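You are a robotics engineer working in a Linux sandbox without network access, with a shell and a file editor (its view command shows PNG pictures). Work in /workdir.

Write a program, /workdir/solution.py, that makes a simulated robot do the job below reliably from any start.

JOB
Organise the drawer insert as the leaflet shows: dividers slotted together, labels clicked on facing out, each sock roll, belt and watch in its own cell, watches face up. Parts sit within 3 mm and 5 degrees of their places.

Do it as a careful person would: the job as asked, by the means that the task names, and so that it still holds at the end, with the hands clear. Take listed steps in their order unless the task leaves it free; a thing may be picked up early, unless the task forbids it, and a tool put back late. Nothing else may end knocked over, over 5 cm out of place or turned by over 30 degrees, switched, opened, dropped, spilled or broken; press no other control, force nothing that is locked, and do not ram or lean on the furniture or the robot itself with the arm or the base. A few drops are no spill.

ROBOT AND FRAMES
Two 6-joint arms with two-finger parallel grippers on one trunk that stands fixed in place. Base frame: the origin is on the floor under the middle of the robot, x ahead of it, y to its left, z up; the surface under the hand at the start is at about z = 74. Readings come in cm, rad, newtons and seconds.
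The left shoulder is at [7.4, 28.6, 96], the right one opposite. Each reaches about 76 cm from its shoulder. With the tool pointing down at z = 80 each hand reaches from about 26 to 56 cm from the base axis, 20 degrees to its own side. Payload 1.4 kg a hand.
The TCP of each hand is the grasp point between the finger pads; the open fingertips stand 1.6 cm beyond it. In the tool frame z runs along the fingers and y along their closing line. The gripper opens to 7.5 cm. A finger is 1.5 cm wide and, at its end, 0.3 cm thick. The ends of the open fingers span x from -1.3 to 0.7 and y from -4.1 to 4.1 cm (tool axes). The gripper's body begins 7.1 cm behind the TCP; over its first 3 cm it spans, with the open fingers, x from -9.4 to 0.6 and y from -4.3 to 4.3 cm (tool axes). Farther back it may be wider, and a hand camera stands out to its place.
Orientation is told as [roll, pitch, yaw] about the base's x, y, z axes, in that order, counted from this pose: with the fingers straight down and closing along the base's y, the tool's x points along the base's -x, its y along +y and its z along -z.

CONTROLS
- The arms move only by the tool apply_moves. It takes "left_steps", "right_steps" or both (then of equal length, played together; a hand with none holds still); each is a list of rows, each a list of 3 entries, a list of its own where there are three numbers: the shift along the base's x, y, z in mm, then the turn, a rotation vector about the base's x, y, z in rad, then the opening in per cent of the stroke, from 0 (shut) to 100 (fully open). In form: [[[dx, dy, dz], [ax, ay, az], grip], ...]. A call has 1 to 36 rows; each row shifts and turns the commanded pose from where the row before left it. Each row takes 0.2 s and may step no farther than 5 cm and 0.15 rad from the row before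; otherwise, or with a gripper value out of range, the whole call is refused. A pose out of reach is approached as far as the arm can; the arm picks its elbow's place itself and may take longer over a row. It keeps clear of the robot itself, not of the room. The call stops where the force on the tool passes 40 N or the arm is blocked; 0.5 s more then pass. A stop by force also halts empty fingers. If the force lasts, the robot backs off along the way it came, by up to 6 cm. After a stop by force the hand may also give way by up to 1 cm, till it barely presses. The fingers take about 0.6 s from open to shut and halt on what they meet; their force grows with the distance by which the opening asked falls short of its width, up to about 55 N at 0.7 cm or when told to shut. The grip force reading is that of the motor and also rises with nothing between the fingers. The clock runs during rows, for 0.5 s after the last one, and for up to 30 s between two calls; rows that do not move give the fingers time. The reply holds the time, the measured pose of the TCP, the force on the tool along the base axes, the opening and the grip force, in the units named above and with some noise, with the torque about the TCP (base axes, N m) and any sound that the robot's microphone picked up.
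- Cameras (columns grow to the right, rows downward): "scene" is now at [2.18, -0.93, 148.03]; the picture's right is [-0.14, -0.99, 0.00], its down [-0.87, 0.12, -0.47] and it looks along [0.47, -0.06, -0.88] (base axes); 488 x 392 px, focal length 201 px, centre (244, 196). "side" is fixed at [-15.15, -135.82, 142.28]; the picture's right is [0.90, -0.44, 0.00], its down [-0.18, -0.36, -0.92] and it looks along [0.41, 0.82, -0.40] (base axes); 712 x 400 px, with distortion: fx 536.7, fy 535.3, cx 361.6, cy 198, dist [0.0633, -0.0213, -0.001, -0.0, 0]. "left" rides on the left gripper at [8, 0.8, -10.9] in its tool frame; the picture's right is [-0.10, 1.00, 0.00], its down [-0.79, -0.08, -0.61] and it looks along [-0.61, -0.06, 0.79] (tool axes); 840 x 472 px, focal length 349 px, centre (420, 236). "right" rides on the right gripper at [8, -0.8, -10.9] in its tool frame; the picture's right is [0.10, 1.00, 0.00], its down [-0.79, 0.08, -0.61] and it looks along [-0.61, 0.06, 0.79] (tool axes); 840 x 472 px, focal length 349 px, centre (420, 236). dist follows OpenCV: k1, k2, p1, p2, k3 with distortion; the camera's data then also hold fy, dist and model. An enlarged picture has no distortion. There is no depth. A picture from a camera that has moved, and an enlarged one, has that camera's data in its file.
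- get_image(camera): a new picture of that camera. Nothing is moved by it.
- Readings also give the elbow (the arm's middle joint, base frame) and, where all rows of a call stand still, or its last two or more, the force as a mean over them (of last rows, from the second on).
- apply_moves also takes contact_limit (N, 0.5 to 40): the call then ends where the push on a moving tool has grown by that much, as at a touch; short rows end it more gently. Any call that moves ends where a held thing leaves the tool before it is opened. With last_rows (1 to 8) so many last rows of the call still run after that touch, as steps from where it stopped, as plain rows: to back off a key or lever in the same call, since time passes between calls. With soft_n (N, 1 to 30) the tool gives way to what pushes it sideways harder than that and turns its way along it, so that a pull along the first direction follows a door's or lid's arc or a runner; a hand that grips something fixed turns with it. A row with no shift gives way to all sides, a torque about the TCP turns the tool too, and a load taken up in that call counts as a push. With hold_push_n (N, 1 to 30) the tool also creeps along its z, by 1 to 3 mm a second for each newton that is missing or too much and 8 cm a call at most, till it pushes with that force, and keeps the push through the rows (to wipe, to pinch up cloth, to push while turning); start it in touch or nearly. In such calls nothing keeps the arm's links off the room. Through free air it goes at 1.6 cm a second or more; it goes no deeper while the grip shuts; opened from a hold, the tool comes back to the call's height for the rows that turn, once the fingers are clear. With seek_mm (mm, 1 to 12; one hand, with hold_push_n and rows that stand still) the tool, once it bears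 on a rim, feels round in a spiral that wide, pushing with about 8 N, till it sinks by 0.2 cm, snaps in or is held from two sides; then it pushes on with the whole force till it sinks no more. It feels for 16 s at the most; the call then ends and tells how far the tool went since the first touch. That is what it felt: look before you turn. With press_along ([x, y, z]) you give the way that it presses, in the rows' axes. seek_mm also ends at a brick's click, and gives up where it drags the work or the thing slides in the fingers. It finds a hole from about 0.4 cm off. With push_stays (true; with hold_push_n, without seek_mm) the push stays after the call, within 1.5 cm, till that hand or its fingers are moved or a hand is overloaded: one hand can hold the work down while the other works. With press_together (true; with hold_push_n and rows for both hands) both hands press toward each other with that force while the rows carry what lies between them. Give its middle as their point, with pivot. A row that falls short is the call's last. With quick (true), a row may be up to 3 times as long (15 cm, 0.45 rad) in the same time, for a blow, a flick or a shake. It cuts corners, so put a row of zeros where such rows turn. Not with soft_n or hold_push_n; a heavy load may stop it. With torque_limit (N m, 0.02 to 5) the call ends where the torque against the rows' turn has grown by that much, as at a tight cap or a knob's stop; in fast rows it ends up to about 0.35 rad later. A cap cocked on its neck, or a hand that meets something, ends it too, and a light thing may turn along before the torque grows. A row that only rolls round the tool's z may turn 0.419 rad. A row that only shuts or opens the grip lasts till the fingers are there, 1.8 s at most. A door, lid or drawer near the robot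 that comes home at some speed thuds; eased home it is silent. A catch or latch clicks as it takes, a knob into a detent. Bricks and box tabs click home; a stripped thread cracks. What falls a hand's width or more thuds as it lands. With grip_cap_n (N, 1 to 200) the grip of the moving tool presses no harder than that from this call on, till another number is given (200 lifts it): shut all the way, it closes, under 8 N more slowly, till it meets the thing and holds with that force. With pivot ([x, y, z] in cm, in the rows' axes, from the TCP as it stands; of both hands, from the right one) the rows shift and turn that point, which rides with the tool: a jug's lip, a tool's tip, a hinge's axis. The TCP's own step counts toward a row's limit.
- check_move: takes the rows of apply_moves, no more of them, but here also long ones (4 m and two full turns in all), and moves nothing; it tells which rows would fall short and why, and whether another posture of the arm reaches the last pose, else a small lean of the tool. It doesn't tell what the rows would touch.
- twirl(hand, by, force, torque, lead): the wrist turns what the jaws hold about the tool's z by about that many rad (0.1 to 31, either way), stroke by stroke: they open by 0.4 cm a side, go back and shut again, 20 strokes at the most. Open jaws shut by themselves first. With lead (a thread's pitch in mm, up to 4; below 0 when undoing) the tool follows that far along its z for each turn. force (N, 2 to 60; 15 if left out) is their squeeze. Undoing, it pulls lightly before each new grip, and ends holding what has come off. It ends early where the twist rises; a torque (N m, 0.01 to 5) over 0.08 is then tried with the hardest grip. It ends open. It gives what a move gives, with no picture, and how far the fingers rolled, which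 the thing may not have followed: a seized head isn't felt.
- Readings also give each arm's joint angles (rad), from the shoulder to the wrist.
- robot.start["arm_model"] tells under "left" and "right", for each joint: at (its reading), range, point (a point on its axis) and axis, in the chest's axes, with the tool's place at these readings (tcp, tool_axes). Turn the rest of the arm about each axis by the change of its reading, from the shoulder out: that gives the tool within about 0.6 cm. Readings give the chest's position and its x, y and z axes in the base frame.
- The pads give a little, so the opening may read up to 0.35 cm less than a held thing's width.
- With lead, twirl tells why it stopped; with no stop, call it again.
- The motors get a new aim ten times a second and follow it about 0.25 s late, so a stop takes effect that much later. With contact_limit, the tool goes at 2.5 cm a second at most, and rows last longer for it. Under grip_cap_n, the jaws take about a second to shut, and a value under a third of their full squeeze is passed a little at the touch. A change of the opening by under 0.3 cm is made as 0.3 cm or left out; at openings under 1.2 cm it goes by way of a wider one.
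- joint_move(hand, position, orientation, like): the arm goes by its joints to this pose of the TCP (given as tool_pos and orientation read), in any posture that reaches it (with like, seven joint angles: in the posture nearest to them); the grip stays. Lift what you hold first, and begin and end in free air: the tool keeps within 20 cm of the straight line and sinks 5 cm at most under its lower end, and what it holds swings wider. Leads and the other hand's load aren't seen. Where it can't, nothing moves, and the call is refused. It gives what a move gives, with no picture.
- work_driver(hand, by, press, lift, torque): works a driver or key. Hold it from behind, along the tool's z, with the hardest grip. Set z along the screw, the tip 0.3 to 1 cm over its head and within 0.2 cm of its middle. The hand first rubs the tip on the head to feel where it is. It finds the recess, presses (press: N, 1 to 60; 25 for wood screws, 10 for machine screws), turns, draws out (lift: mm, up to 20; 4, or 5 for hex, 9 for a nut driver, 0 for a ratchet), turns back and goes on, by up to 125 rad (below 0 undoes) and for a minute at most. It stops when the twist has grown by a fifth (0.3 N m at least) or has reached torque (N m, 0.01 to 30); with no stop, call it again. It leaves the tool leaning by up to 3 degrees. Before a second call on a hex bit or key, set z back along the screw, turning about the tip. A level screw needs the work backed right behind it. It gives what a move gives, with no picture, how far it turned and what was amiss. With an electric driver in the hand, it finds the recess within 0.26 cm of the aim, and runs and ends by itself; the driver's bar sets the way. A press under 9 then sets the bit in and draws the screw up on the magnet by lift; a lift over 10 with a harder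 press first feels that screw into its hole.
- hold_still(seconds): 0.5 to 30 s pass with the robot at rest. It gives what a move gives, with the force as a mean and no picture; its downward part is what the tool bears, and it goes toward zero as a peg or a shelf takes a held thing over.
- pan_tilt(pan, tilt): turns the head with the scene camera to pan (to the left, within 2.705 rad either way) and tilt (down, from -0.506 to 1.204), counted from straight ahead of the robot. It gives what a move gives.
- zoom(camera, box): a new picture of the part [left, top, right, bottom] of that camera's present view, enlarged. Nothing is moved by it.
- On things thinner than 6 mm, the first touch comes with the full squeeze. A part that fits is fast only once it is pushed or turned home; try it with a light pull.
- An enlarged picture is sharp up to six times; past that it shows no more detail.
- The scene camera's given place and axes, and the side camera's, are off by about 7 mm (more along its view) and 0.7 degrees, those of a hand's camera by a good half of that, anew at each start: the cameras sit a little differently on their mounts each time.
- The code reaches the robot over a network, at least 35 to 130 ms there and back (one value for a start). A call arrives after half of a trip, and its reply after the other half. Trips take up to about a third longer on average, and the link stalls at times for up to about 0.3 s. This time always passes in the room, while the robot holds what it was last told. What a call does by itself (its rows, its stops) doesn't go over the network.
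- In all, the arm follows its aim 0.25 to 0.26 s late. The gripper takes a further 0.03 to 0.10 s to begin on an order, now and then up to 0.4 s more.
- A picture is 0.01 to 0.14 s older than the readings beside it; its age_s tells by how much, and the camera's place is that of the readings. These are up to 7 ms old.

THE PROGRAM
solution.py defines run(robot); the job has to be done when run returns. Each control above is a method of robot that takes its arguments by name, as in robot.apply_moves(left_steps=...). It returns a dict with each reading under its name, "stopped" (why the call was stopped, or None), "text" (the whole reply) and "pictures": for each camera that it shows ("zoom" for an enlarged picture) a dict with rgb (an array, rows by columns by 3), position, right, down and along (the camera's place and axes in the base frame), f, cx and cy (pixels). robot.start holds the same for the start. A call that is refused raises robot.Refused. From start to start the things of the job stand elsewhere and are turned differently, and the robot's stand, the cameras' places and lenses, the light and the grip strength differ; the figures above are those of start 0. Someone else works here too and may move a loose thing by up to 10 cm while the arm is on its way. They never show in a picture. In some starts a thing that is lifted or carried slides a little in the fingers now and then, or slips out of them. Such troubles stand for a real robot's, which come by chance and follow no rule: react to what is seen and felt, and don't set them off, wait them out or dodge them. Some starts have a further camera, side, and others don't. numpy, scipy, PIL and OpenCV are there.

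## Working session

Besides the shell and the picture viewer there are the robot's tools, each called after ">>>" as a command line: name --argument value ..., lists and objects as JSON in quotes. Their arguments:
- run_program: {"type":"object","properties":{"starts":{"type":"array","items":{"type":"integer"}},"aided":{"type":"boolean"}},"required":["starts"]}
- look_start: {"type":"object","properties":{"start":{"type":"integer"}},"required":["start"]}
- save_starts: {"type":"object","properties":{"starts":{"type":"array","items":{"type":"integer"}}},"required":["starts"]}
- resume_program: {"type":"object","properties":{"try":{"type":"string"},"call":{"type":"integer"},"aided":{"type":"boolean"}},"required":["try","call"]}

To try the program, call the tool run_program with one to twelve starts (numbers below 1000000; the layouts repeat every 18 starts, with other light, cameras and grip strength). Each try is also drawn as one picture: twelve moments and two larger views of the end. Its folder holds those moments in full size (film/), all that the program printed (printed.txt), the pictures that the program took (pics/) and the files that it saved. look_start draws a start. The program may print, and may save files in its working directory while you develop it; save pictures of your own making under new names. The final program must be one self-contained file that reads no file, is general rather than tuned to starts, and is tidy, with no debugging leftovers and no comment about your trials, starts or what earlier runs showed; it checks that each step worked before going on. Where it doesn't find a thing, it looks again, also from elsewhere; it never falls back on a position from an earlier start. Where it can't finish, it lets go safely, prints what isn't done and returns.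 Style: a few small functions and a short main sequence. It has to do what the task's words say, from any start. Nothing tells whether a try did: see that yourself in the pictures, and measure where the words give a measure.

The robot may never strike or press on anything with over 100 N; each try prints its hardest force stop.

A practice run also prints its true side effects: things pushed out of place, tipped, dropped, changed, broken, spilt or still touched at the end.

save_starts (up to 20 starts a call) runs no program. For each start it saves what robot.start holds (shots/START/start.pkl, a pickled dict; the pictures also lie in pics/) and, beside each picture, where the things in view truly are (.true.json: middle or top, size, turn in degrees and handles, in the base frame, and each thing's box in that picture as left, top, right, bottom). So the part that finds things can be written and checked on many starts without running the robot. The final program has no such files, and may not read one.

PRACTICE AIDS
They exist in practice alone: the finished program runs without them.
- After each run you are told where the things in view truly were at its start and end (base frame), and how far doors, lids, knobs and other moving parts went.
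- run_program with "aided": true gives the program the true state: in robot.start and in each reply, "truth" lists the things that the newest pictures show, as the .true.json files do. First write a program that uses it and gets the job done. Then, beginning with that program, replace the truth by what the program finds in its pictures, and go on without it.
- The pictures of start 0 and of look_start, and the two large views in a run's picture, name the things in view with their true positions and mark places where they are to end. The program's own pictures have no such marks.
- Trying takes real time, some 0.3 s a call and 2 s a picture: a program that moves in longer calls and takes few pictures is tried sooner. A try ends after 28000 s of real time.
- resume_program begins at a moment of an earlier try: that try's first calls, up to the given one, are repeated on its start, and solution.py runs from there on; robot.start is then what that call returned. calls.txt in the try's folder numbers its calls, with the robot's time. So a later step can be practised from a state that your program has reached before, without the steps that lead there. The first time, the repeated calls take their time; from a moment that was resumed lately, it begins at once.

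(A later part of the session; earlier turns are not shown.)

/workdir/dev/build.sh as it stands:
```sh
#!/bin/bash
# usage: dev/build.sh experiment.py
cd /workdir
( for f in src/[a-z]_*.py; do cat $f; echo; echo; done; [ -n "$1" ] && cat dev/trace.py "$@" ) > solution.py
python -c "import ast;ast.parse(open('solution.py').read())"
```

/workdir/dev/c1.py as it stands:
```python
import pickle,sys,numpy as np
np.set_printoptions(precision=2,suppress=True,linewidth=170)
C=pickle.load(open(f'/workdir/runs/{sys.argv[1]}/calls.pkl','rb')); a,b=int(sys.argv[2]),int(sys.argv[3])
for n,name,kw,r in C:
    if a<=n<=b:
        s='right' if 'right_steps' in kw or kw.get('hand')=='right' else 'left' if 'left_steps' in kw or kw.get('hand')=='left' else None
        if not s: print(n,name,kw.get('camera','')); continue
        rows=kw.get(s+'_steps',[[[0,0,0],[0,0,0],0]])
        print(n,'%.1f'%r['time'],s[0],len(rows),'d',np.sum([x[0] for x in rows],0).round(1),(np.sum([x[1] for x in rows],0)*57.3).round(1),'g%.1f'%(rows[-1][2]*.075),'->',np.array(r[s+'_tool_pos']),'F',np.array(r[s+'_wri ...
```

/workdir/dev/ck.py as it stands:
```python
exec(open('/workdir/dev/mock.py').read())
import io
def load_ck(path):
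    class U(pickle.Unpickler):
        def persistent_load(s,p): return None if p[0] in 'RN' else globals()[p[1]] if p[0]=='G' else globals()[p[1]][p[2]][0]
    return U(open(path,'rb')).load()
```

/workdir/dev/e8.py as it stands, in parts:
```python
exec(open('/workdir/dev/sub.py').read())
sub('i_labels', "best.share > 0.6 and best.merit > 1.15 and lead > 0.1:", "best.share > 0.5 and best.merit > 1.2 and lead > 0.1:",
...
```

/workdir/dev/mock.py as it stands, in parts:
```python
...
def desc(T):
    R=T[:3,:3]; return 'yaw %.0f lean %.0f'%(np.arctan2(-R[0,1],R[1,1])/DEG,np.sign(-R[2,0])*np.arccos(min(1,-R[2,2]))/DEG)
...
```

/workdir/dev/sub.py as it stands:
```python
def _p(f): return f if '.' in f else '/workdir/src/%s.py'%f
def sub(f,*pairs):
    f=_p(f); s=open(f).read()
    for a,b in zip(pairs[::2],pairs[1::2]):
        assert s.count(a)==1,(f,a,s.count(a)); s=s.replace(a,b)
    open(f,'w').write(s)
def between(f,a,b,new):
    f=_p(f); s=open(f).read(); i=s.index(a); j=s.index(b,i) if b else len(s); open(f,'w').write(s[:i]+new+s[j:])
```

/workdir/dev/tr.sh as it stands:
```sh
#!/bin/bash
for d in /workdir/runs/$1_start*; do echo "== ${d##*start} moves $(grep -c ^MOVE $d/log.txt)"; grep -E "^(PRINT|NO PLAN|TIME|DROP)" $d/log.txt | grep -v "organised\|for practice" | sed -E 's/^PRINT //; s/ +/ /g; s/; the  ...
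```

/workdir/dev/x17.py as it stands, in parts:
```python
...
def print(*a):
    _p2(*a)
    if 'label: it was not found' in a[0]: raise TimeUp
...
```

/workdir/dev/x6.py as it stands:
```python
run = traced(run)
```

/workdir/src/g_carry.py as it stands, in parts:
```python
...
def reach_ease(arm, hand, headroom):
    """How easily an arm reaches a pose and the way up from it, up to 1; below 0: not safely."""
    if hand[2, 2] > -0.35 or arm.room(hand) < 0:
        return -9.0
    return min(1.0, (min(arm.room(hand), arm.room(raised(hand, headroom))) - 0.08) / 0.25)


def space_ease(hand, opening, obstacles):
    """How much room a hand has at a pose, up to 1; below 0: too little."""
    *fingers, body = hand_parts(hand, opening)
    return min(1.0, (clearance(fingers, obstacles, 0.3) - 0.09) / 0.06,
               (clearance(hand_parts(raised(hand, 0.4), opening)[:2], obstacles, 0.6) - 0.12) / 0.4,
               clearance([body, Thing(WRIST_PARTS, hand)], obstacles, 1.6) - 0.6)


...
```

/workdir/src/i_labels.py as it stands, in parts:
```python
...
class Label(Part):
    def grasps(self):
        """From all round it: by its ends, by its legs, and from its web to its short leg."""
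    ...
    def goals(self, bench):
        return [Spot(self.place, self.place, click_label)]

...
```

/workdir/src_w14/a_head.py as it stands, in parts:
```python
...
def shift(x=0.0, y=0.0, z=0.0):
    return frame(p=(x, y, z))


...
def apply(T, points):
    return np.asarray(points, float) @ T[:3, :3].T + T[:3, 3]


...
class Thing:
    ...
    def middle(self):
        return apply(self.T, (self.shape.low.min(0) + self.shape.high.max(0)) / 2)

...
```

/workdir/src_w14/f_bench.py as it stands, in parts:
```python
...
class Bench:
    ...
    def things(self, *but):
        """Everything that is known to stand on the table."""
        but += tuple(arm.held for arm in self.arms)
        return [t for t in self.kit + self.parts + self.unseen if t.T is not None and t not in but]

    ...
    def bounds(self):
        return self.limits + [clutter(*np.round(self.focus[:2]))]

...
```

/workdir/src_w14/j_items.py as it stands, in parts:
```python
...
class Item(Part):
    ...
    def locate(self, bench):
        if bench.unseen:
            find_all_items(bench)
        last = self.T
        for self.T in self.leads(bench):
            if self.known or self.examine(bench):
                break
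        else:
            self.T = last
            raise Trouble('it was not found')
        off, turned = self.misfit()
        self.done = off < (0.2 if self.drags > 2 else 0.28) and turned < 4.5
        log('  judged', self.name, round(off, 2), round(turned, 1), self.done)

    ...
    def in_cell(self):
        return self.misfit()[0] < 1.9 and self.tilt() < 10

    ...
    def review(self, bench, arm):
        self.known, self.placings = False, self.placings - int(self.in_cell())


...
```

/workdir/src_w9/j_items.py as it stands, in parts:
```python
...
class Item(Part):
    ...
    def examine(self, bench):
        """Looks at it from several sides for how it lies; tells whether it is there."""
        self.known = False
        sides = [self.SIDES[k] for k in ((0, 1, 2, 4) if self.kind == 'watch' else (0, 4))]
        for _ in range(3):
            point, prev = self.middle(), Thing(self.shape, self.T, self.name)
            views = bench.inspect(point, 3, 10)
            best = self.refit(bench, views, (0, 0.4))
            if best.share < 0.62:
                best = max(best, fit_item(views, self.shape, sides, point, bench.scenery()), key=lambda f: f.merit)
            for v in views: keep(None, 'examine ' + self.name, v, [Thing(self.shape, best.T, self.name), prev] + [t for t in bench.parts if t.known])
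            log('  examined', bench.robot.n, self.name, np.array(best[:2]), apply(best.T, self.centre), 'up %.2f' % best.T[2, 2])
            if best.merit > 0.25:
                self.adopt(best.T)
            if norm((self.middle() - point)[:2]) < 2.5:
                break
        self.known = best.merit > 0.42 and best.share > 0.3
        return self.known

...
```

```bash
cd /workdir && grep -h "^MOVE black belt" runs/0[34]*_start{87,105,123}/log.txt 2>/dev/null | cut -c1-170; cat > dev/q13.py <<'E'
exec(open('/workdir/dev/ck.py').read())
import glob
for f in ['runs/050_start177/ck_909_red_sock.pkl']+glob.glob('runs/043_start105/ck_*red_sock.pkl')+glob.glob('runs/050_start174/ck_*red_sock.pkl'):
    b=load_ck(f); P=b.items[6]; b.focus=P.middle(); obs=b.things(P)+b.bounds(); print(f, b.left.calibration.foot[:3,3])
    for arm in b.arms:
        R=[]
        for s in P.goals(b)[:3]:
            for g in P.grasps():
                h=s.put@g.T; r=reach_ease(arm,h,P.headroom)
                if r>-.3:
                    sp=space_ease(h,g.width+.4,obs)
                    if sp>-.5:
                        st=[min(reach_ease(arm,shift(x,-3.75,.8)@g.T,6),space_ease(b.insert.T@shift(x,-3.75,.8)@g.T,g.width+.6,obs)) for x in (0,-8)]
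                        R.append((min(r,sp),r,sp,s.cost,desc(h),round(apply(g.T,(0,0,.82))[2],1),np.round(st,2)))
        for r in sorted(R,key=lambda r:-r[0])[:6]: print(' ',arm.side,'%.2f r%.2f s%.2f drop %.2f'%r[:4],*r[4:])
E
timeout 500 python dev/q13.py
```

```text
MOVE black belt 957 right 5.7 from [ 15.58 -42.84   0.  ] [yaw -20 lean 35] to [ -4.   -22.     0.15] [yaw 60 lean 35] set_down t 2023.4
MOVE black belt 997 left 5.7 from [ -4.07 -22.     0.  ] [yaw -74 lean 35] to [ 8.   -3.75  1.9 ] [yaw -60 lean 35] set_down t 1984.2
MOVE black belt 906 right 5.7 from [ 15.6  -42.84   0.  ] [yaw -2 lean 35] to [ -4.   -24.     0.15] [yaw -0 lean 35] set_down t 1914.8
MOVE black belt 938 left 5.7 from [ -4.35 -23.97   0.  ] [yaw -22 lean 41] to [ 8.   -3.75  1.9 ] [yaw -45 lean 41] set_down t 1875.0
MOVE black belt 912 right 5.7 from [ 15.58 -42.81   0.  ] [yaw -27 lean 35] to [ -4.   -22.     0.15] [yaw 30 lean 35] set_down t 1979.3
MOVE black belt 944 left 5.7 from [ -4.09 -22.17   0.  ] [yaw -78 lean 35] to [ 8.   -3.75  1.9 ] [yaw -60 lean 35] set_down t 1940.1
runs/050_start177/ck_909_red_sock.pkl [-45.26  23.83  20.95]
  left 0.65 r0.72 s0.65 drop 1.10 yaw -45 lean 35 2.5 [ -4.31 -11.41]
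  left 0.13 r1.00 s0.13 drop 1.10 yaw -45 lean 41 2.5 [ -4.64 -10.86]
  left -0.02 r-0.02 s0.45 drop 1.10 yaw -60 lean 35 2.5 [ -4.44 -10.5 ]
  left -0.17 r1.00 s-0.17 drop 1.10 yaw -60 lean 41 2.5 [-4.56 -9.99]
runs/043_start105/ck_895_red_sock.pkl [-44.39  23.8   19.87]
  left 0.65 r0.72 s0.65 drop 1.10 yaw -45 lean 35 2.5 [ -4.31 -11.41]
  left 0.15 r1.00 s0.15 drop 1.10 yaw -45 lean 41 2.5 [ -4.64 -10.86]
  left 0.03 r0.03 s0.45 drop 1.10 yaw -60 lean 35 2.5 [ -4.44 -10.5 ]
  left -0.17 r1.00 s-0.17 drop 1.10 yaw -60 lean 41 2.5 [-4.56 -9.99]
runs/050_start174/ck_951_red_sock.pkl [-45.24  32.87  20.09]
  right 0.50 r1.00 s0.50 drop 1.10 yaw 45 lean 35 2.5 [ -4.31 -11.41]
  right 0.40 r0.40 s0.45 drop 1.10 yaw 60 lean 35 2.5 [ -4.44 -10.5 ]
```

```bash
cd /workdir && python - <<'E'
exec(open('dev/sub.py').read())
sub('j_items',"self.done = off < (0.2 if self.drags > 2 else 0.28) and turned < 4.5","self.done = off < 0.28 - 0.03 * self.drags and turned < 4.5",
"""        self.known, self.placings = False, self.placings - int(self.in_cell())
""","""        self.known = False
        if self.in_cell():
            self.placings, self.drags = self.placings - 1, max(self.drags, 2)
""")
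E
grep -v "^look" runs/050_start168/log.txt | sed -n '/checkpoint cream_belt/,/checkpoint gold_watch/p' | grep -v "   item" | cut -c1-190; python dev/c1.py 050_start168 922 929; grep -h "left the tool" runs/0[345]*/log.txt | grep PRINT | cut -c1-70; grep -l "left the tool" runs/0[345]*/log.txt | tr '\n' ' '
```

```text
checkpoint cream_belt 900
  insert 0.81 [ 0.    0.02 -0.17]
  examined 913 gold watch [0.84 0.67] [ 17.39 -23.23   2.19] up 1.00
  judged gold watch 15.25 28.2 False
MOVE gold watch 913 right 4.45 from [ 17.39 -23.23   0.  ] [yaw 118 lean 0] to [  8.   -11.25   0.95] [yaw 90 lean 0] set_down t 2089.9
  picked 926 width 4.37 of 4.45 force 15.9 [-0.06  0.08 -0.02]
# 927 apply_moves ['stopped in row 7 (right hand): the held thing left the tool; the commanded pose is now the measured one']
PRINT 927 gold watch: the right arm stopped: stopped in row 7 (right hand): the held thing left the tool; the commanded pose is now the measured one
TROUBLE 927 gold watch the right arm stopped: stopped in row 7 (right hand): the held thing left the tool; the commanded pose is now the measured one
  insert 0.82 [-0.01  0.03 -0.13]
  examined 939 gold watch [0.82 0.68] [ 17.21 -23.1    2.23] up 1.00
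  judged gold watch 15.03 27.1 False
MOVE gold watch 939 right 4.45 from [ 17.21 -23.1    0.  ] [yaw -63 lean 28] to [  8.   -11.25   0.95] [yaw 90 lean 28] set_down t 2137.9
  picked 951 width 4.37 of 4.45 force 16.9 [ 0.09 -0.05  0.28]
  insert 0.8 [-0.01  0.03 -0.12]
  measure gold watch (0.58, array([0.02, 0.03, 0.08]), array([-0.2,  0.1, -0. ]))
  set down [-0.01 -0.03 -0.01] [-0.08  0.18  0.06]
  room 0.33
  insert 0.8 [-0.01  0.03 -0.13]
  examined 973 gold watch [0.8 0.7] [  8.   -11.34   3.04] up 1.00
  judged gold watch 0.09 0.1 True
checkpoint gold_watch 973
922 2105.3 r 2 d [0.5 0.2 3.6] [-0.   0.1  0. ] g5.7 -> [ 57.25 -20.82  79.28] F [-4. -2.  0.] w 5.62 0.1  
923 2106.3 r 2 d [ 0.1  0.  -0.3] [-0.  0.  0.] g5.7 -> [ 57.24 -20.82  79.2 ] F [-7. -2.  1.] w 5.62 0.1  
924 2107.7 r 4 d [ -0.7  -0.2 -15.1] [ 0. -0.  0.] g5.7 -> [ 57.3  -20.77  78.05] F [-0.  1.  1.] w 5.62 0.1  
925 2108.7 r 2 d [ 1.2 -3.3  3.7] [-0.   0.1 -0.4] g5.7 -> [ 57.24 -21.    77.95] F [-8. -3.  1.] w 5.62 0.1  
926 2110.4 r 1 d [0. 0. 0.] [0. 0. 0.] g0.0 -> [ 57.28 -20.99  77.94] F [-9. -3.  1.] w 4.37 15.9  
927 2112.9 r 11 d [ 3.3  0.9 77.4] [ 0.4 -1.6  0. ] g0.0 -> [ 57.44 -20.88  82.41] F [ 4.  2. -0.] w 2.46 0.1 stopped in row 7 (right hand): the held thing left the tool; the commanded pose is now the measured one 
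928 2114.9 r 3 d [0. 0. 0.] [0. 0. 0.] g5.4 -> [ 57.43 -20.85  82.38] F [1. 0. 0.] w 5.37 0.1  
929 2116.7 r 6 d [ 2.1  0.6 42.6] [ 0.4 -1.3  0. ] g5.4 -> [ 57.51 -20.95  85.49] F [-1. -0. -2.] w 5.37 0.1  
PRINT 595 pink sock: the left arm stopped: stopped in row 9 (left hand
PRINT 626 grey sock: the right arm stopped: stopped in row 10 (right h
PRINT 909 brown belt: the left arm stopped: stopped in row 7 (left han
PRINT 795 black belt: the right arm stopped: stopped in row 10 (right 
PRINT 752 black belt: the right arm stopped: stopped in row 9 (right h
PRINT 625 grey sock: the left arm stopped: for practice: the held thin
PRINT 735 pink sock: the left arm stopped: for practice: the held thin
PRINT 814 red sock: the right arm stopped: for practice: the held thin
PRINT 919 brown belt: the left arm stopped: for practice: the held thi
PRINT 1045 cream belt: the right arm stopped: for practice: the held t
PRINT 1101 gold watch: the right arm stopped: for practice: the held t
PRINT 445 green label: the left arm stopped: for practice: the held th
PRINT 849 teal sock: the right arm stopped: for practice: the held thi
PRINT 945 black belt: the right arm stopped: for practice: the held th
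PRINT 1041 brown belt: the right arm stopped: for practice: the held t
PRINT 1133 cream belt: the right arm stopped: for practice: the held t
PRINT 1205 gold watch: the right arm stopped: for practice: the held t
PRINT 395 green label: the left arm stopped: for practice: the held th
PRINT 525 yellow label: the left arm stopped: for practice: the held t
PRINT 675 white sock: the right arm stopped: for practice: the held th
PRINT 908 teal sock: the right arm stopped: for practice: the held thi
PRINT 1104 brown belt: the right arm stopped: for practice: the held t
PRINT 1143 cream belt: the right arm stopped: for practice: the held t
PRINT 1201 gold watch: the right arm stopped: for practice: the held t
PRINT 1298 red watch: the right arm stopped: for practice: the held th
PRINT 1318 red watch: the right arm stopped: stopped in row 11 (right 
PRINT 816 pink sock: the right arm stopped: for practice: the held thi
PRINT 1080 brown belt: the right arm stopped: for practice: the held t
PRINT 1208 cream belt: the right arm stopped: for practice: the held t
PRINT 1270 gold watch: the right arm stopped: for practice: the held t
PRINT 1300 gold watch: the right arm stopped: stopped in row 6 (right 
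PRINT 1450 red watch: the right arm stopped: for practice: the held th
PRINT 476 white sock: the right arm stopped: for practice: the held th
PRINT 641 black sock: the right arm stopped: for practice: the held th
PRINT 740 pink sock: the right arm stopped: for practice: the held thi
PRINT 874 black belt: the right arm stopped: for practice: the held th
PRINT 1107 gold watch: the right arm stopped: for practice: the held t
PRINT 1170 blue watch: the right arm stopped: for practice: the held t
PRINT 253 pink label: the left arm stopped: for practice: the held thi
PRINT 423 yellow label: the left arm stopped: for practice: the held t
PRINT 773 pink sock: the left arm stopped: for practice: the held thin
PRINT 911 red sock: the right arm stopped: for practice: the held thin
PRINT 1104 brown belt: the left arm stopped: for practice: the held th
PRINT 1247 cream belt: the right arm stopped: for practice: the held t
PRINT 263 pink label: the left arm stopped: for practice: the held thi
PRINT 581 white sock: the right arm stopped: for practice: the held th
PRINT 790 teal sock: the right arm stopped: for practice: the held thi
PRINT 887 black belt: the right arm stopped: for practice: the held th
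PRINT 1024 gold watch: the right arm stopped: for practice: the held t
PRINT 1165 blue watch: the right arm stopped: for practice: the held t
PRINT 342 green label: the left arm stopped: for practice: the held th
PRINT 490 yellow label: the left arm stopped: for practice: the held t
PRINT 675 grey sock: the left arm stopped: for practice: the held thin
PRINT 721 black sock: the right arm stopped: for practice: the held th
PRINT 861 teal sock: the right arm stopped: stopped in row 7 (right ha
PRINT 922 red sock: the right arm stopped: for practice: the held thin
PRINT 1040 black belt: the right arm stopped: for practice: the held t
PRINT 1126 brown belt: the left arm stopped: for practice: the held th
PRINT 1148 brown belt: the right arm stopped: stopped in row 7 (right 
PRINT 939 black belt: the right arm stopped: stopped in row 10 (right 
PRINT 667 teal sock: the right arm stopped: stopped in row 14 (right h
PRINT 697 teal sock: the right arm stopped: stopped in row 8 (right ha
PRINT 290 pink label: the left arm stopped: stopped in row 1 (left han
PRINT 927 gold watch: the right arm stopped: stopped in row 7 (right h
runs/031_start85/log.txt runs/031_start86/log.txt runs/031_start88/log.txt runs/031_start90/log.txt runs/031_start91/log.txt runs/038_start124/log.txt runs/038_start125/log.txt runs/038_start126/log.txt runs/038_start127/log.txt runs/038_start128/log.txt runs/038_start129/log.txt runs/038_start130/log.txt runs/038_start131/log.txt runs/042_start152/log.txt runs/043_start148/log.txt runs/048_start145/log.txt runs/050_start168/log.txt 
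```

```bash
cd /workdir && dev/build.sh dev/x6.py; df -h /workdir | tail -1
```

```text
/dev/vda        252G   15G   67G  18% /
```

>>> run_program --starts '[180,181,182,183,184,185,186,187,188,192,195,196]'

```text
start 180: the program ran to its end; ended at 2581 s after 1127 calls; force stops 0; side effects: none; picture: runs/051_start180/film.png
truly, at the start (base frame, cm): drawer insert middle [35.5, -4.0, 78.0], turned -90.0 degrees; long divider middle [37.5, 16.5, 76.8], turned 0.0 degrees; long divider middle [37.5, 20.3, 76.8], turned 0.0 degrees; short divider middle [37.5, 24.1, 76.8], turned 0.0 degrees; short divider middle [37.5, 27.9, 76.8], turned 0.0 degrees; short divider middle [37.5, 31.7, 76.8], turned 0.0 degrees; sock roll middle [41.9, -26.0, 77.2], turned -96.0 degrees; sock roll middle [24.5, -34.8, 77.2], turned -90.0 degrees; sock roll middle [41.9, -43.6, 77.2], turned -84.0 degrees; sock roll middle [33.2, -26.0, 77.2], turned -96.0 degrees; sock roll middle [50.6, -30.6, 77.2], turned 127.0 degrees; sock roll middle [33.8, -45.8, 77.2], turned -98.0 degrees; coiled belt middle [50.6, -43.6, 76.3], turned -90.0 degrees; coiled belt middle [24.5, -26.0, 76.3], turned 20.0 degrees; coiled belt middle [33.2, -34.8, 76.3], turned 130.0 degrees; padded watch middle [53.0, -53.6, 76.2], turned 159.0 degrees
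truly, at the end (base frame, cm): drawer insert middle [35.5, -4.0, 78.0], turned -90.0 degrees; long divider middle [39.5, -4.0, 77.6], turned -90.0 degrees; long divider middle [31.5, -3.9, 77.6], turned -90.0 degrees; short divider middle [35.5, -11.4, 77.6], turned 0.0 degrees; short divider middle [35.5, -3.9, 77.6], turned 0.0 degrees; short divider middle [35.6, 3.6, 77.6], turned 0.0 degrees; sock roll middle [43.7, 7.2, 78.0], turned -90.0 degrees; sock roll middle [35.6, 7.3, 78.0], turned -90.0 degrees; sock roll middle [27.6, 7.3, 78.0], turned 90.0 degrees; sock roll middle [43.4, -0.3, 78.0], turned -90.0 degrees; sock roll middle [35.5, -0.2, 78.0], turned -90.0 degrees; sock roll middle [27.6, -0.1, 78.0], turned 90.0 degrees; coiled belt middle [43.6, -7.6, 77.1], turned 89.0 degrees; coiled belt middle [35.7, -7.6, 77.1], turned 110.0 degrees; coiled belt middle [27.5, -7.7, 77.1], turned -155.0 degrees; padded watch middle [43.5, -15.2, 77.8], turned -91.0 degrees
The drawer insert is organised.

start 181: the program ran to its end; ended at 3420 s after 1650 calls; force stops 0; side effects: none; picture: runs/051_start181/film.png
truly, at the start (base frame, cm): drawer insert middle [45.9, -4.0, 78.0], turned -91.0 degrees; long divider middle [48.2, 16.4, 76.8], turned -1.0 degrees; long divider middle [48.2, 20.2, 76.8], turned -1.0 degrees; short divider middle [48.3, 24.0, 76.8], turned -1.0 degrees; short divider middle [48.4, 27.8, 76.8], turned -1.0 degrees; short divider middle [48.4, 31.6, 76.8], turned -1.0 degrees; sock roll middle [51.9, -26.1, 77.2], turned -97.0 degrees; sock roll middle [34.4, -34.7, 77.2], turned -91.0 degrees; sock roll middle [51.7, -43.7, 77.2], turned -85.0 degrees; sock roll middle [43.2, -26.0, 77.2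], turned -97.0 degrees; sock roll middle [60.5, -35.1, 77.2], turned -91.0 degrees; sock roll middle [43.0, -43.6, 77.2], turned -85.0 degrees; coiled belt middle [60.6, -48.8, 76.2], turned 144.0 degrees; coiled belt middle [34.5, -25.9, 76.3], turned 19.0 degrees; coiled belt middle [43.1, -34.8, 76.3], turned 129.0 degrees; padded watch middle [62.1, -25.4, 77.0], turned 55.0 degrees
truly, at the end (base frame, cm): drawer insert middle [45.9, -4.0, 78.0], turned -91.0 degrees; long divider middle [49.8, -4.0, 77.6], turned -91.0 degrees; long divider middle [41.8, -3.9, 77.6], turned -91.0 degrees; short divider middle [45.7, -11.5, 77.6], turned -1.0 degrees; short divider middle [45.9, -3.9, 77.6], turned -1.0 degrees; short divider middle [46.0, 3.5, 77.6], turned -1.0 degrees; sock roll middle [54.1, 7.0, 78.0], turned -92.0 degrees; sock roll middle [46.1, 7.2, 78.0], turned -90.0 degrees; sock roll middle [38.2, 7.3, 78.0], turned 88.0 degrees; sock roll middle [54.0, -0.3, 78.0], turned -92.0 degrees; sock roll middle [46.1, -0.1, 78.0], turned -89.0 degrees; sock roll middle [38.0, -0.2, 78.0], turned 91.0 degrees; coiled belt middle [53.8, -7.7, 77.1], turned -158.0 degrees; coiled belt middle [45.8, -7.8, 77.1], turned 79.0 degrees; coiled belt middle [37.9, -7.6, 77.1], turned -81.0 degrees; padded watch middle [53.7, -15.4, 77.8], turned 88.0 degrees
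The drawer insert is organised.

start 182: the program ran to its end; ended at 2795 s after 1209 calls; force stops 0; side effects: none; picture: runs/051_start182/film.png
truly, at the start (base frame, cm): drawer insert middle [40.5, 1.0, 78.0], turned -90.0 degrees; long divider middle [42.5, 21.5, 76.8], turned 0.0 degrees; long divider middle [42.5, 25.3, 76.8], turned 0.0 degrees; short divider middle [42.5, 29.1, 76.8], turned 0.0 degrees; short divider middle [42.5, 32.9, 76.8], turned 0.0 degrees; short divider middle [42.5, 36.7, 76.8], turned 0.0 degrees; sock roll middle [46.9, -21.0, 77.2], turned -96.0 degrees; sock roll middle [26.2, -30.8, 77.2], turned 58.0 degrees; sock roll middle [46.9, -38.6, 77.2], turned -84.0 degrees; sock roll middle [38.2, -21.0, 77.2], turned -96.0 degrees; sock roll middle [56.5, -28.2, 77.2], turned 8.0 degrees; sock roll middle [38.2, -38.6, 77.2], turned -84.0 degrees; coiled belt middle [55.6, -38.6, 76.3], turned -90.0 degrees; coiled belt middle [29.5, -21.0, 76.3], turned 20.0 degrees; coiled belt middle [39.8, -31.1, 76.3], turned 2.0 degrees; padded watch middle [55.6, -21.0, 77.0], turned -90.0 degrees
truly, at the end (base frame, cm): drawer insert middle [40.5, 1.1, 78.0], turned -90.0 degrees; long divider middle [44.5, 1.1, 77.6], turned -90.0 degrees; long divider middle [36.5, 1.1, 77.6], turned -90.0 degrees; short divider middle [40.5, -6.4, 77.6], turned 0.0 degrees; short divider middle [40.5, 1.1, 77.6], turned 0.0 degrees; short divider middle [40.5, 8.6, 77.6], turned 0.0 degrees; sock roll middle [48.6, 12.4, 78.0], turned -90.0 degrees; sock roll middle [40.5, 12.3, 78.0], turned -90.0 degrees; sock roll middle [32.7, 12.5, 78.0], turned 90.0 degrees; sock roll middle [48.5, 4.8, 78.0], turned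 -90.0 degrees; sock roll middle [40.4, 4.9, 78.0], turned 89.0 degrees; sock roll middle [32.5, 4.8, 78.0], turned 91.0 degrees; coiled belt middle [48.6, -2.7, 77.1], turned -120.0 degrees; coiled belt middle [40.5, -2.7, 77.1], turned 124.0 degrees; coiled belt middle [32.5, -2.6, 77.1], turned 147.0 degrees; padded watch middle [48.7, -10.1, 77.8], turned -89.0 degrees
The drawer insert is organised.

start 183: the program ran to its end; ended at 2223 s after 974 calls; force stops 0; side effects: none; picture: runs/051_start183/film.png
truly, at the start (base frame, cm): drawer insert middle [40.5, 6.0, 78.0], turned -90.0 degrees; long divider middle [42.5, 26.5, 76.8], turned 0.0 degrees; long divider middle [42.5, 30.3, 76.8], turned 0.0 degrees; short divider middle [42.5, 34.1, 76.8], turned 0.0 degrees; short divider middle [42.5, 37.9, 76.8], turned 0.0 degrees; short divider middle [42.5, 41.7, 76.8], turned 0.0 degrees; sock roll middle [46.9, -16.0, 77.2], turned -96.0 degrees; sock roll middle [29.5, -24.8, 77.2], turned -90.0 degrees; sock roll middle [46.9, -33.6, 77.2], turned -84.0 degrees; sock roll middle [38.2, -16.0, 77.2], turned -96.0 degrees; sock roll middle [57.2, -15.0, 77.2], turned 93.0 degrees; sock roll middle [35.3, -32.9, 77.2], turned -136.0 degrees; coiled belt middle [57.2, -30.1, 76.3], turned 128.0 degrees; coiled belt middle [29.5, -16.0, 76.3], turned 20.0 degrees; coiled belt middle [36.9, -24.4, 76.3], turned -96.0 degrees; padded watch middle [55.0, -43.7, 76.2], turned -172.0 degrees
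truly, at the end (base frame, cm): drawer insert middle [40.5, 6.0, 78.0], turned -90.0 degrees; long divider middle [44.5, 6.0, 77.6], turned -90.0 degrees; long divider middle [36.5, 6.1, 77.6], turned -90.0 degrees; short divider middle [40.5, -1.5, 77.6], turned 0.0 degrees; short divider middle [40.5, 6.0, 77.6], turned 0.0 degrees; short divider middle [40.5, 13.5, 77.6], turned 0.0 degrees; sock roll middle [48.5, 17.3, 78.0], turned -90.0 degrees; sock roll middle [40.4, 17.2, 78.0], turned -90.0 degrees; sock roll middle [32.5, 17.3, 78.0], turned 90.0 degrees; sock roll middle [48.4, 9.8, 78.0], turned -91.0 degrees; sock roll middle [40.6, 9.8, 78.0], turned 89.0 degrees; sock roll middle [32.4, 9.8, 78.0], turned -90.0 degrees; coiled belt middle [48.5, 2.4, 77.1], turned 128.0 degrees; coiled belt middle [40.6, 2.2, 77.1], turned 95.0 degrees; coiled belt middle [32.3, 2.3, 77.1], turned -110.0 degrees; padded watch middle [48.6, -5.2, 77.8], turned -91.0 degrees
The drawer insert is organised.

start 184: the program ran to its end; ended at 2392 s after 1092 calls; force stops 0; side effects: none; picture: runs/051_start184/film.png
truly, at the start (base frame, cm): drawer insert middle [40.5, 6.0, 78.0], turned -90.0 degrees; long divider middle [42.5, 26.5, 76.8], turned 0.0 degrees; long divider middle [42.5, 30.3, 76.8], turned 0.0 degrees; short divider middle [42.5, 34.1, 76.8], turned 0.0 degrees; short divider middle [42.5, 37.9, 76.8], turned 0.0 degrees; short divider middle [42.5, 41.7, 76.8], turned 0.0 degrees; sock roll middle [46.9, -16.0, 77.2], turned -96.0 degrees; sock roll middle [29.5, -24.8, 77.2], turned -90.0 degrees; sock roll middle [46.9, -33.6, 77.2], turned -84.0 degrees; sock roll middle [39.9, -16.1, 77.2], turned 2.0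 degrees; sock roll middle [55.1, -27.4, 77.2], turned -70.0 degrees; sock roll middle [38.0, -35.1, 77.2], turned -96.0 degrees; coiled belt middle [51.4, -43.6, 75.5], turned -136.0 degrees; coiled belt middle [29.5, -16.0, 76.3], turned 20.0 degrees; coiled belt middle [38.2, -24.8, 76.3], turned 130.0 degrees; padded watch middle [56.0, -18.5, 77.0], turned -48.0 degrees
truly, at the end (base frame, cm): drawer insert middle [40.5, 6.1, 78.0], turned -90.0 degrees; long divider middle [44.5, 6.1, 77.6], turned -90.0 degrees; long divider middle [36.5, 6.1, 77.6], turned -90.0 degrees; short divider middle [40.5, -1.4, 77.6], turned 0.0 degrees; short divider middle [40.5, 6.0, 77.6], turned 0.0 degrees; short divider middle [40.5, 13.5, 77.6], turned 0.0 degrees; sock roll middle [48.5, 17.3, 78.0], turned -91.0 degrees; sock roll middle [40.3, 17.2, 78.0], turned -90.0 degrees; sock roll middle [32.4, 17.2, 78.0], turned 90.0 degrees; sock roll middle [48.5, 9.9, 78.0], turned -90.0 degrees; sock roll middle [40.5, 9.8, 78.0], turned 89.0 degrees; sock roll middle [32.5, 9.8, 78.0], turned 90.0 degrees; coiled belt middle [48.4, 2.2, 77.1], turned -2.0 degrees; coiled belt middle [40.6, 2.3, 77.1], turned 95.0 degrees; coiled belt middle [32.5, 2.2, 77.1], turned 145.0 degrees; padded watch middle [48.5, -5.2, 77.8], turned 89.0 degrees
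The drawer insert is organised.

start 185: the program ran to its end; ended at 2552 s after 1137 calls; force stops 0; side effects: none; picture: runs/051_start185/film.png
truly, at the start (base frame, cm): drawer insert middle [45.5, 11.0, 78.0], turned -90.0 degrees; long divider middle [47.5, 31.5, 76.8], turned 0.0 degrees; long divider middle [47.5, 35.3, 76.8], turned 0.0 degrees; short divider middle [47.5, 39.1, 76.8], turned 0.0 degrees; short divider middle [47.5, 42.9, 76.8], turned 0.0 degrees; short divider middle [47.5, 46.7, 76.8], turned 0.0 degrees; sock roll middle [51.9, -11.0, 77.2], turned -96.0 degrees; sock roll middle [31.5, -20.2, 77.2], turned -99.0 degrees; sock roll middle [51.9, -28.6, 77.2], turned -84.0 degrees; sock roll middle [43.2, -11.0, 77.2], turned -96.0 degrees; sock roll middle [52.9, -37.8, 76.4], turned 26.0 degrees; sock roll middle [43.2, -28.6, 77.2], turned -84.0 degrees; coiled belt middle [59.4, -22.9, 76.3], turned 72.0 degrees; coiled belt middle [33.0, -11.8, 76.3], turned 78.0 degrees; coiled belt middle [43.2, -19.8, 76.3], turned 130.0 degrees; padded watch middle [63.1, -9.2, 77.0], turned 120.0 degrees
truly, at the end (base frame, cm): drawer insert middle [45.5, 11.0, 78.0], turned -90.0 degrees; long divider middle [49.5, 11.0, 77.6], turned -90.0 degrees; long divider middle [41.5, 11.0, 77.6], turned -90.0 degrees; short divider middle [45.5, 3.5, 77.6], turned 0.0 degrees; short divider middle [45.5, 11.0, 77.6], turned 0.0 degrees; short divider middle [45.5, 18.5, 77.6], turned 0.0 degrees; sock roll middle [53.5, 22.2, 78.0], turned -92.0 degrees; sock roll middle [45.6, 22.2, 78.0], turned -90.0 degrees; sock roll middle [37.4, 22.3, 78.0], turned 89.0 degrees; sock roll middle [53.5, 14.8, 78.0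], turned -91.0 degrees; sock roll middle [45.5, 14.7, 78.0], turned 89.0 degrees; sock roll middle [37.6, 14.8, 78.0], turned -90.0 degrees; coiled belt middle [53.4, 7.4, 77.1], turned 177.0 degrees; coiled belt middle [45.5, 7.4, 77.1], turned 138.0 degrees; coiled belt middle [37.6, 7.2, 77.1], turned 55.0 degrees; padded watch middle [53.5, -0.3, 77.8], turned 90.0 degrees
The drawer insert is organised.

start 186: the program ran to its end; ended at 2652 s after 1147 calls; force stops 0; side effects: none; picture: runs/051_start186/film.png
truly, at the start (base frame, cm): drawer insert middle [39.9, 1.9, 78.0], turned -90.0 degrees; long divider middle [41.8, 22.4, 76.8], turned 0.0 degrees; long divider middle [41.8, 26.2, 76.8], turned 0.0 degrees; short divider middle [41.8, 30.0, 76.8], turned 0.0 degrees; short divider middle [41.8, 33.8, 76.8], turned 0.0 degrees; short divider middle [41.7, 37.6, 76.8], turned 0.0 degrees; sock roll middle [46.4, -20.1, 77.2], turned -96.0 degrees; sock roll middle [29.0, -28.9, 77.2], turned -90.0 degrees; sock roll middle [44.6, -37.2, 77.2], turned 177.0 degrees; sock roll middle [37.7, -20.1, 77.2], turned -96.0 degrees; sock roll middle [57.0, -29.2, 77.2], turned 92.0 degrees; sock roll middle [37.7, -37.7, 77.2], turned -84.0 degrees; coiled belt middle [51.8, -48.8, 75.5], turned 57.0 degrees; coiled belt middle [28.9, -20.1, 76.3], turned 20.0 degrees; coiled belt middle [37.7, -28.9, 76.3], turned 130.0 degrees; padded watch middle [57.3, -21.2, 77.0], turned -62.0 degrees
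truly, at the end (base frame, cm): drawer insert middle [39.9, 1.9, 78.0], turned -90.0 degrees; long divider middle [43.8, 2.0, 77.6], turned -90.0 degrees; long divider middle [35.9, 2.0, 77.6], turned -90.0 degrees; short divider middle [39.9, -5.5, 77.6], turned 0.0 degrees; short divider middle [39.9, 1.9, 77.6], turned 0.0 degrees; short divider middle [39.8, 9.4, 77.6], turned 0.0 degrees; sock roll middle [47.8, 13.2, 78.0], turned -92.0 degrees; sock roll middle [39.8, 13.2, 78.0], turned -90.0 degrees; sock roll middle [31.9, 13.1, 78.0], turned -90.0 degrees; sock roll middle [47.9, 5.8, 78.0], turned -91.0 degrees; sock roll middle [39.9, 5.7, 78.0], turned -90.0 degrees; sock roll middle [31.9, 5.6, 78.0], turned 91.0 degrees; coiled belt middle [47.9, -1.9, 77.1], turned 57.0 degrees; coiled belt middle [39.9, -1.9, 77.1], turned 95.0 degrees; coiled belt middle [32.0, -1.8, 77.1], turned 70.0 degrees; padded watch middle [47.9, -9.3, 77.8], turned -90.0 degrees
The drawer insert is organised.

start 187: the program ran to its end; ended at 2910 s after 1298 calls; force stops 0; side effects: none; picture: runs/051_start187/film.png
truly, at the start (base frame, cm): drawer insert middle [45.5, -4.0, 78.0], turned -90.0 degrees; long divider middle [47.5, 16.5, 76.8], turned 0.0 degrees; long divider middle [47.5, 20.3, 76.8], turned 0.0 degrees; short divider middle [47.5, 24.1, 76.8], turned 0.0 degrees; short divider middle [47.5, 27.9, 76.8], turned 0.0 degrees; short divider middle [47.5, 31.7, 76.8], turned 0.0 degrees; sock roll middle [51.9, -26.0, 77.2], turned -96.0 degrees; sock roll middle [31.8, -39.0, 77.2], turned -148.0 degrees; sock roll middle [51.9, -43.6, 77.2], turned -84.0 degrees; sock roll middle [43.2, -26.0, 77.2], turned -96.0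 degrees; sock roll middle [60.6, -34.8, 77.2], turned -90.0 degrees; sock roll middle [42.3, -45.5, 77.2], turned 7.0 degrees; coiled belt middle [62.1, -46.1, 76.3], turned -130.0 degrees; coiled belt middle [32.0, -29.2, 76.3], turned 178.0 degrees; coiled belt middle [43.2, -34.8, 76.3], turned 130.0 degrees; padded watch middle [60.6, -26.0, 77.0], turned -90.0 degrees
truly, at the end (base frame, cm): drawer insert middle [45.5, -3.9, 78.0], turned -90.0 degrees; long divider middle [49.5, -3.8, 77.6], turned -90.0 degrees; long divider middle [41.5, -3.8, 77.6], turned -90.0 degrees; short divider middle [45.5, -11.4, 77.6], turned 0.0 degrees; short divider middle [45.5, -3.8, 77.6], turned 0.0 degrees; short divider middle [45.5, 3.6, 77.6], turned 0.0 degrees; sock roll middle [53.4, 7.4, 78.0], turned -91.0 degrees; sock roll middle [45.5, 7.3, 78.0], turned -90.0 degrees; sock roll middle [37.6, 7.5, 78.0], turned 91.0 degrees; sock roll middle [53.6, -0.1, 78.0], turned -89.0 degrees; sock roll middle [45.6, -0.2, 78.0], turned -90.0 degrees; sock roll middle [37.5, -0.2, 78.0], turned 90.0 degrees; coiled belt middle [53.4, -7.9, 77.1], turned -71.0 degrees; coiled belt middle [45.5, -7.7, 77.1], turned 18.0 degrees; coiled belt middle [37.3, -7.6, 77.1], turned -124.0 degrees; padded watch middle [53.5, -15.1, 77.8], turned -90.0 degrees
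The drawer insert is organised.

start 188: the program ran to its end; ended at 2587 s after 1116 calls; force stops 0; side effects: none; picture: runs/051_start188/film.png
truly, at the start (base frame, cm): drawer insert middle [35.5, 6.0, 78.0], turned -90.0 degrees; long divider middle [37.5, 26.5, 76.8], turned 0.0 degrees; long divider middle [37.5, 30.3, 76.8], turned 0.0 degrees; short divider middle [37.5, 34.1, 76.8], turned 0.0 degrees; short divider middle [37.5, 37.9, 76.8], turned 0.0 degrees; short divider middle [37.5, 41.7, 76.8], turned 0.0 degrees; sock roll middle [41.9, -16.0, 77.2], turned -96.0 degrees; sock roll middle [24.6, -26.9, 77.2], turned 15.0 degrees; sock roll middle [41.9, -33.6, 77.2], turned -84.0 degrees; sock roll middle [33.2, -16.0, 77.2], turned -96.0 degrees; sock roll middle [51.5, -29.4, 77.2], turned 112.0 degrees; sock roll middle [28.9, -37.3, 77.2], turned -101.0 degrees; coiled belt middle [47.1, -43.5, 75.5], turned 95.0 degrees; coiled belt middle [24.5, -16.0, 76.3], turned 20.0 degrees; coiled belt middle [33.2, -24.8, 76.3], turned 130.0 degrees; padded watch middle [50.9, -13.7, 77.0], turned -173.0 degrees
truly, at the end (base frame, cm): drawer insert middle [35.5, 6.0, 78.0], turned -90.0 degrees; long divider middle [39.5, 6.0, 77.6], turned -90.0 degrees; long divider middle [31.5, 6.0, 77.6], turned -90.0 degrees; short divider middle [35.5, -1.5, 77.6], turned 0.0 degrees; short divider middle [35.5, 6.0, 77.6], turned 0.0 degrees; short divider middle [35.5, 13.6, 77.6], turned 0.0 degrees; sock roll middle [43.6, 17.3, 78.0], turned -90.0 degrees; sock roll middle [35.5, 17.2, 78.0], turned 90.0 degrees; sock roll middle [27.4, 17.3, 78.0], turned -90.0 degrees; sock roll middle [43.5, 9.7, 78.0],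 turned -90.0 degrees; sock roll middle [35.5, 9.9, 78.0], turned -90.0 degrees; sock roll middle [27.5, 9.9, 78.0], turned 90.0 degrees; coiled belt middle [43.6, 2.4, 77.1], turned 95.0 degrees; coiled belt middle [35.5, 2.4, 77.1], turned -175.0 degrees; coiled belt middle [27.4, 2.4, 77.1], turned 160.0 degrees; padded watch middle [43.6, -5.2, 77.8], turned -90.0 degrees
The drawer insert is organised.

start 192: the program ran to its end; ended at 2735 s after 1229 calls; force stops 0; side effects: none; picture: runs/051_start192/film.png
truly, at the start (base frame, cm): drawer insert middle [50.4, -3.4, 78.0], turned -92.0 degrees; long divider middle [53.0, 17.0, 76.8], turned -2.0 degrees; long divider middle [53.1, 20.8, 76.8], turned -2.0 degrees; short divider middle [53.2, 24.6, 76.8], turned -2.0 degrees; short divider middle [53.3, 28.4, 76.8], turned -2.0 degrees; short divider middle [53.4, 32.2, 76.8], turned -2.0 degrees; sock roll middle [56.3, -25.6, 77.2], turned -98.0 degrees; sock roll middle [38.6, -33.9, 77.2], turned -92.0 degrees; sock roll middle [55.8, -43.2, 77.2], turned -86.0 degrees; sock roll middle [47.6, -25.4, 77.2], turned -98.0 degrees; sock roll middle [64.7, -34.7, 77.2], turned -92.0 degrees; sock roll middle [47.1, -43.0, 77.2], turned -86.0 degrees; coiled belt middle [61.1, -52.8, 75.5], turned 11.0 degrees; coiled belt middle [35.9, -25.6, 76.3], turned 85.0 degrees; coiled belt middle [47.3, -34.2, 76.3], turned 128.0 degrees; padded watch middle [64.9, -25.9, 77.0], turned -92.0 degrees
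truly, at the end (base frame, cm): drawer insert middle [50.4, -3.5, 78.0], turned -92.0 degrees; long divider middle [54.4, -3.6, 77.6], turned -92.0 degrees; long divider middle [46.4, -3.3, 77.6], turned -92.0 degrees; short divider middle [50.2, -10.9, 77.6], turned -2.0 degrees; short divider middle [50.4, -3.5, 77.6], turned -2.0 degrees; short divider middle [50.6, 4.0, 77.6], turned -2.0 degrees; sock roll middle [58.8, 7.5, 78.0], turned -92.0 degrees; sock roll middle [50.7, 7.8, 78.0], turned -92.0 degrees; sock roll middle [42.8, 7.9, 78.0], turned -91.0 degrees; sock roll middle [58.4, 0.1, 78.0], turned -93.0 degrees; sock roll middle [50.7, 0.2, 78.0], turned -91.0 degrees; sock roll middle [42.5, 0.4, 78.0], turned 89.0 degrees; coiled belt middle [58.4, -7.3, 77.1], turned 101.0 degrees; coiled belt middle [50.4, -7.0, 77.1], turned 135.0 degrees; coiled belt middle [42.2, -6.9, 77.1], turned -97.0 degrees; padded watch middle [58.1, -14.9, 77.8], turned -95.0 degrees
The drawer insert is organised.

start 195: the program ran to its end; ended at 3100 s after 1322 calls; force stops 0; side effects: none; picture: runs/051_start195/film.png
truly, at the start (base frame, cm): drawer insert middle [50.5, 6.0, 78.0], turned -90.0 degrees; long divider middle [52.5, 26.5, 76.8], turned 0.0 degrees; long divider middle [52.5, 30.3, 76.8], turned 0.0 degrees; short divider middle [52.5, 34.1, 76.8], turned 0.0 degrees; short divider middle [52.5, 37.9, 76.8], turned 0.0 degrees; short divider middle [52.5, 41.7, 76.8], turned 0.0 degrees; sock roll middle [56.9, -16.0, 77.2], turned -96.0 degrees; sock roll middle [39.5, -24.8, 77.2], turned -90.0 degrees; sock roll middle [56.9, -33.6, 77.2], turned -84.0 degrees; sock roll middle [48.2, -16.0, 77.2], turned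 -96.0 degrees; sock roll middle [64.9, -27.8, 77.2], turned 92.0 degrees; sock roll middle [48.2, -33.6, 77.2], turned -84.0 degrees; coiled belt middle [66.1, -36.9, 76.3], turned -39.0 degrees; coiled belt middle [39.7, -17.6, 76.3], turned -1.0 degrees; coiled belt middle [48.2, -24.8, 76.3], turned 130.0 degrees; padded watch middle [68.4, -10.2, 77.0], turned 119.0 degrees
truly, at the end (base frame, cm): drawer insert middle [50.5, 6.0, 78.0], turned -90.0 degrees; long divider middle [54.5, 6.0, 77.6], turned -90.0 degrees; long divider middle [46.5, 6.0, 77.6], turned -90.0 degrees; short divider middle [50.5, -1.5, 77.6], turned 0.0 degrees; short divider middle [50.5, 6.0, 77.6], turned 0.0 degrees; short divider middle [50.5, 13.5, 77.6], turned 0.0 degrees; sock roll middle [58.5, 17.3, 78.0], turned 90.0 degrees; sock roll middle [50.5, 17.3, 78.0], turned -90.0 degrees; sock roll middle [42.4, 17.2, 78.0], turned 88.0 degrees; sock roll middle [58.4, 9.8, 78.0], turned -89.0 degrees; sock roll middle [50.3, 9.7, 78.0], turned 90.0 degrees; sock roll middle [42.6, 9.8, 78.0], turned 90.0 degrees; coiled belt middle [58.8, 2.4, 77.1], turned 56.0 degrees; coiled belt middle [50.5, 2.1, 77.1], turned 14.0 degrees; coiled belt middle [42.6, 2.2, 77.1], turned 71.0 degrees; padded watch middle [58.6, -5.3, 77.8], turned 90.0 degrees
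The drawer insert is organised.

start 196: the program ran to its end; ended at 2608 s after 1189 calls; force stops 0; side effects: none; picture: runs/051_start196/film.png
truly, at the start (base frame, cm): drawer insert middle [40.5, 11.0, 78.0], turned -90.0 degrees; long divider middle [42.5, 31.5, 76.8], turned 0.0 degrees; long divider middle [42.5, 35.3, 76.8], turned 0.0 degrees; short divider middle [42.5, 39.1, 76.8], turned 0.0 degrees; short divider middle [42.5, 42.9, 76.8], turned 0.0 degrees; short divider middle [42.5, 46.7, 76.8], turned 0.0 degrees; sock roll middle [46.9, -11.0, 77.2], turned -96.0 degrees; sock roll middle [29.5, -19.8, 77.2], turned -90.0 degrees; sock roll middle [46.9, -28.6, 77.2], turned -84.0 degrees; sock roll middle [38.2, -11.0, 77.2], turned -96.0 degrees; sock roll middle [49.9, -37.7, 76.4], turned 79.0 degrees; sock roll middle [38.2, -28.6, 77.2], turned -84.0 degrees; coiled belt middle [55.6, -28.6, 76.3], turned -90.0 degrees; coiled belt middle [29.5, -11.0, 76.3], turned 20.0 degrees; coiled belt middle [38.2, -19.8, 76.3], turned 130.0 degrees; padded watch middle [57.2, -20.3, 77.0], turned 7.0 degrees
truly, at the end (base frame, cm): drawer insert middle [40.5, 11.0, 78.0], turned -90.0 degrees; long divider middle [44.6, 11.0, 77.6], turned -90.0 degrees; long divider middle [36.5, 11.0, 77.6], turned -90.0 degrees; short divider middle [40.5, 3.5, 77.6], turned 0.0 degrees; short divider middle [40.5, 11.0, 77.6], turned 0.0 degrees; short divider middle [40.5, 18.5, 77.6], turned 0.0 degrees; sock roll middle [48.6, 22.2, 78.0], turned -91.0 degrees; sock roll middle [40.4, 22.3, 78.0], turned -90.0 degrees; sock roll middle [32.7, 22.2, 78.0], turned 89.0 degrees; sock roll middle [48.4, 14.7, 78.0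], turned -91.0 degrees; sock roll middle [40.6, 14.7, 78.0], turned 89.0 degrees; sock roll middle [32.5, 14.8, 78.0], turned -90.0 degrees; coiled belt middle [48.5, 7.0, 77.1], turned -59.0 degrees; coiled belt middle [40.6, 7.3, 77.1], turned 65.0 degrees; coiled belt middle [32.7, 7.3, 77.1], turned 55.0 degrees; padded watch middle [48.6, -0.2, 77.8], turned 91.0 degrees
The drawer insert is organised.
```

```bash
cd /workdir; dev/tr.sh 051; for s in 181 192 195; do echo == $s; grep -h -E "judged|^DRAG|^MOVE" runs/051_start$s/log.txt | awk '{ if ($1=="DRAG") printf " d> "; else if ($1=="MOVE") printf " M> "; else printf "%s|%s", $4,$5; if ($6=="True") printf "  %s %s\n",$2,$3}' | cut -c1-220; done
```

```text
== 180 moves 25
== 181 moves 31
264 pink label: the left arm stopped: stopped in row 1 (left hand): the held thing left the tool
1003 black belt: the fingers do not get down beside it
1275 gold watch: the hand has caught on something
1311 gold watch: the fingers do not get down beside it
1346 gold watch: the fingers do not get down beside it
1381 gold watch: the fingers do not get down beside it
1506 red watch: the right arm stopped: stopped in row 7 (right hand): the held thing left the tool
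1548 red watch: the right arm stopped: stopped in row 8 (right hand): the held thing left the tool
== 182 moves 25
1013 cream belt: the right arm stopped: stopped in row 9 (right hand): the held thing left the tool
== 183 moves 24
629 teal sock: it is not where it was
== 184 moves 25
== 185 moves 26
883 brown belt: it has shifted too far in the fingers
== 186 moves 26
426 yellow label: it is not where it was
== 187 moves 28
610 white sock: the fingers did not catch it
== 188 moves 27
== 192 moves 28
59 back long divider: it is not where it was
== 195 moves 28
== 196 moves 26
== 181
 M>  M>  M>  M>  M>  d>  M>  M>  M>  M>  M>  M>  M> 33.16|7.1 M> 0.15|0.8  white sock
 M> 0.2|2.0 d> 0.08|1.1  grey sock
 M> 0.18|0.2 d> 0.15|0.3  black sock
 M> 0.27|0.2 d> 0.1|0.3  pink sock
 M> 0.76|2.2 d> 0.23|2.4 d> 0.22|2.6  teal sock
 M> 0.13|1.8  red sock
41.39|14.3 M> 41.41|14.0 M> 0.26|0.0 d> 0.12|0.0  black belt
 M> 0.1|0.0  brown belt
 M> 0.18|0.0 d> 0.22|0.0 d> 0.21|0.0  cream belt
 M> 13.32|35.8 M> 13.39|36.3 M> 13.39|36.3 M> 13.4|36.034.44|82.6 M> 0.25|0.5 d> 0.19|0.1  blue watch
 M> 17.79|1.3 M> 17.69|0.6 M> 0.1|1.2  red watch
13.41|35.9 M> 0.08|1.4  gold watch
== 192
 M>  M>  M>  M>  M>  M>  M>  M>  M>  M>  M>  M>  M>  M>  M> 33.27|5.9 M> 10.91|89.2 M> 0.1|0.3  white sock
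 M> 0.12|0.1  grey sock
 M> 0.11|0.7  black sock
 M> 0.07|0.8  pink sock
 M> 0.24|1.3 d> 0.12|1.0  teal sock
 M> 0.07|0.6  red sock
 M> 0.07|0.0  black belt
23.5|0.0 M> 0.11|0.0  brown belt
 M> 0.11|0.0  cream belt
 M> 0.39|3.3 d> 0.06|2.7  gold watch
31.23|23.7 M> 0.1|0.9  blue watch
 M> 0.05|1.7  red watch
== 195
 M>  M>  M>  M>  M>  M>  M>  M>  M>  M>  M>  M>  M> 33.31|6.8 M> 16.89|89.5 M> 0.03|0.8  white sock
 M> 16.88|89.0 M> 0.12|0.0  grey sock
 M> 0.08|1.1  black sock
 M> 0.07|0.9  pink sock
 M> 0.26|0.7 d> 0.2|0.5 d> 0.17|0.4  teal sock
 M> 0.21|0.3 d> 0.1|0.5  red sock
39.8|0.0 M> 21.74|0.0 M> 0.12|0.0  black belt
 M> 0.1|0.0  brown belt
 M> 0.2|0.0 d> 0.02|0.0  cream belt
11.1|29.5 M> 0.21|0.3 d> 0.09|0.1  gold watch
 M> 0.06|1.2  blue watch
 M> 0.1|0.5  red watch
```

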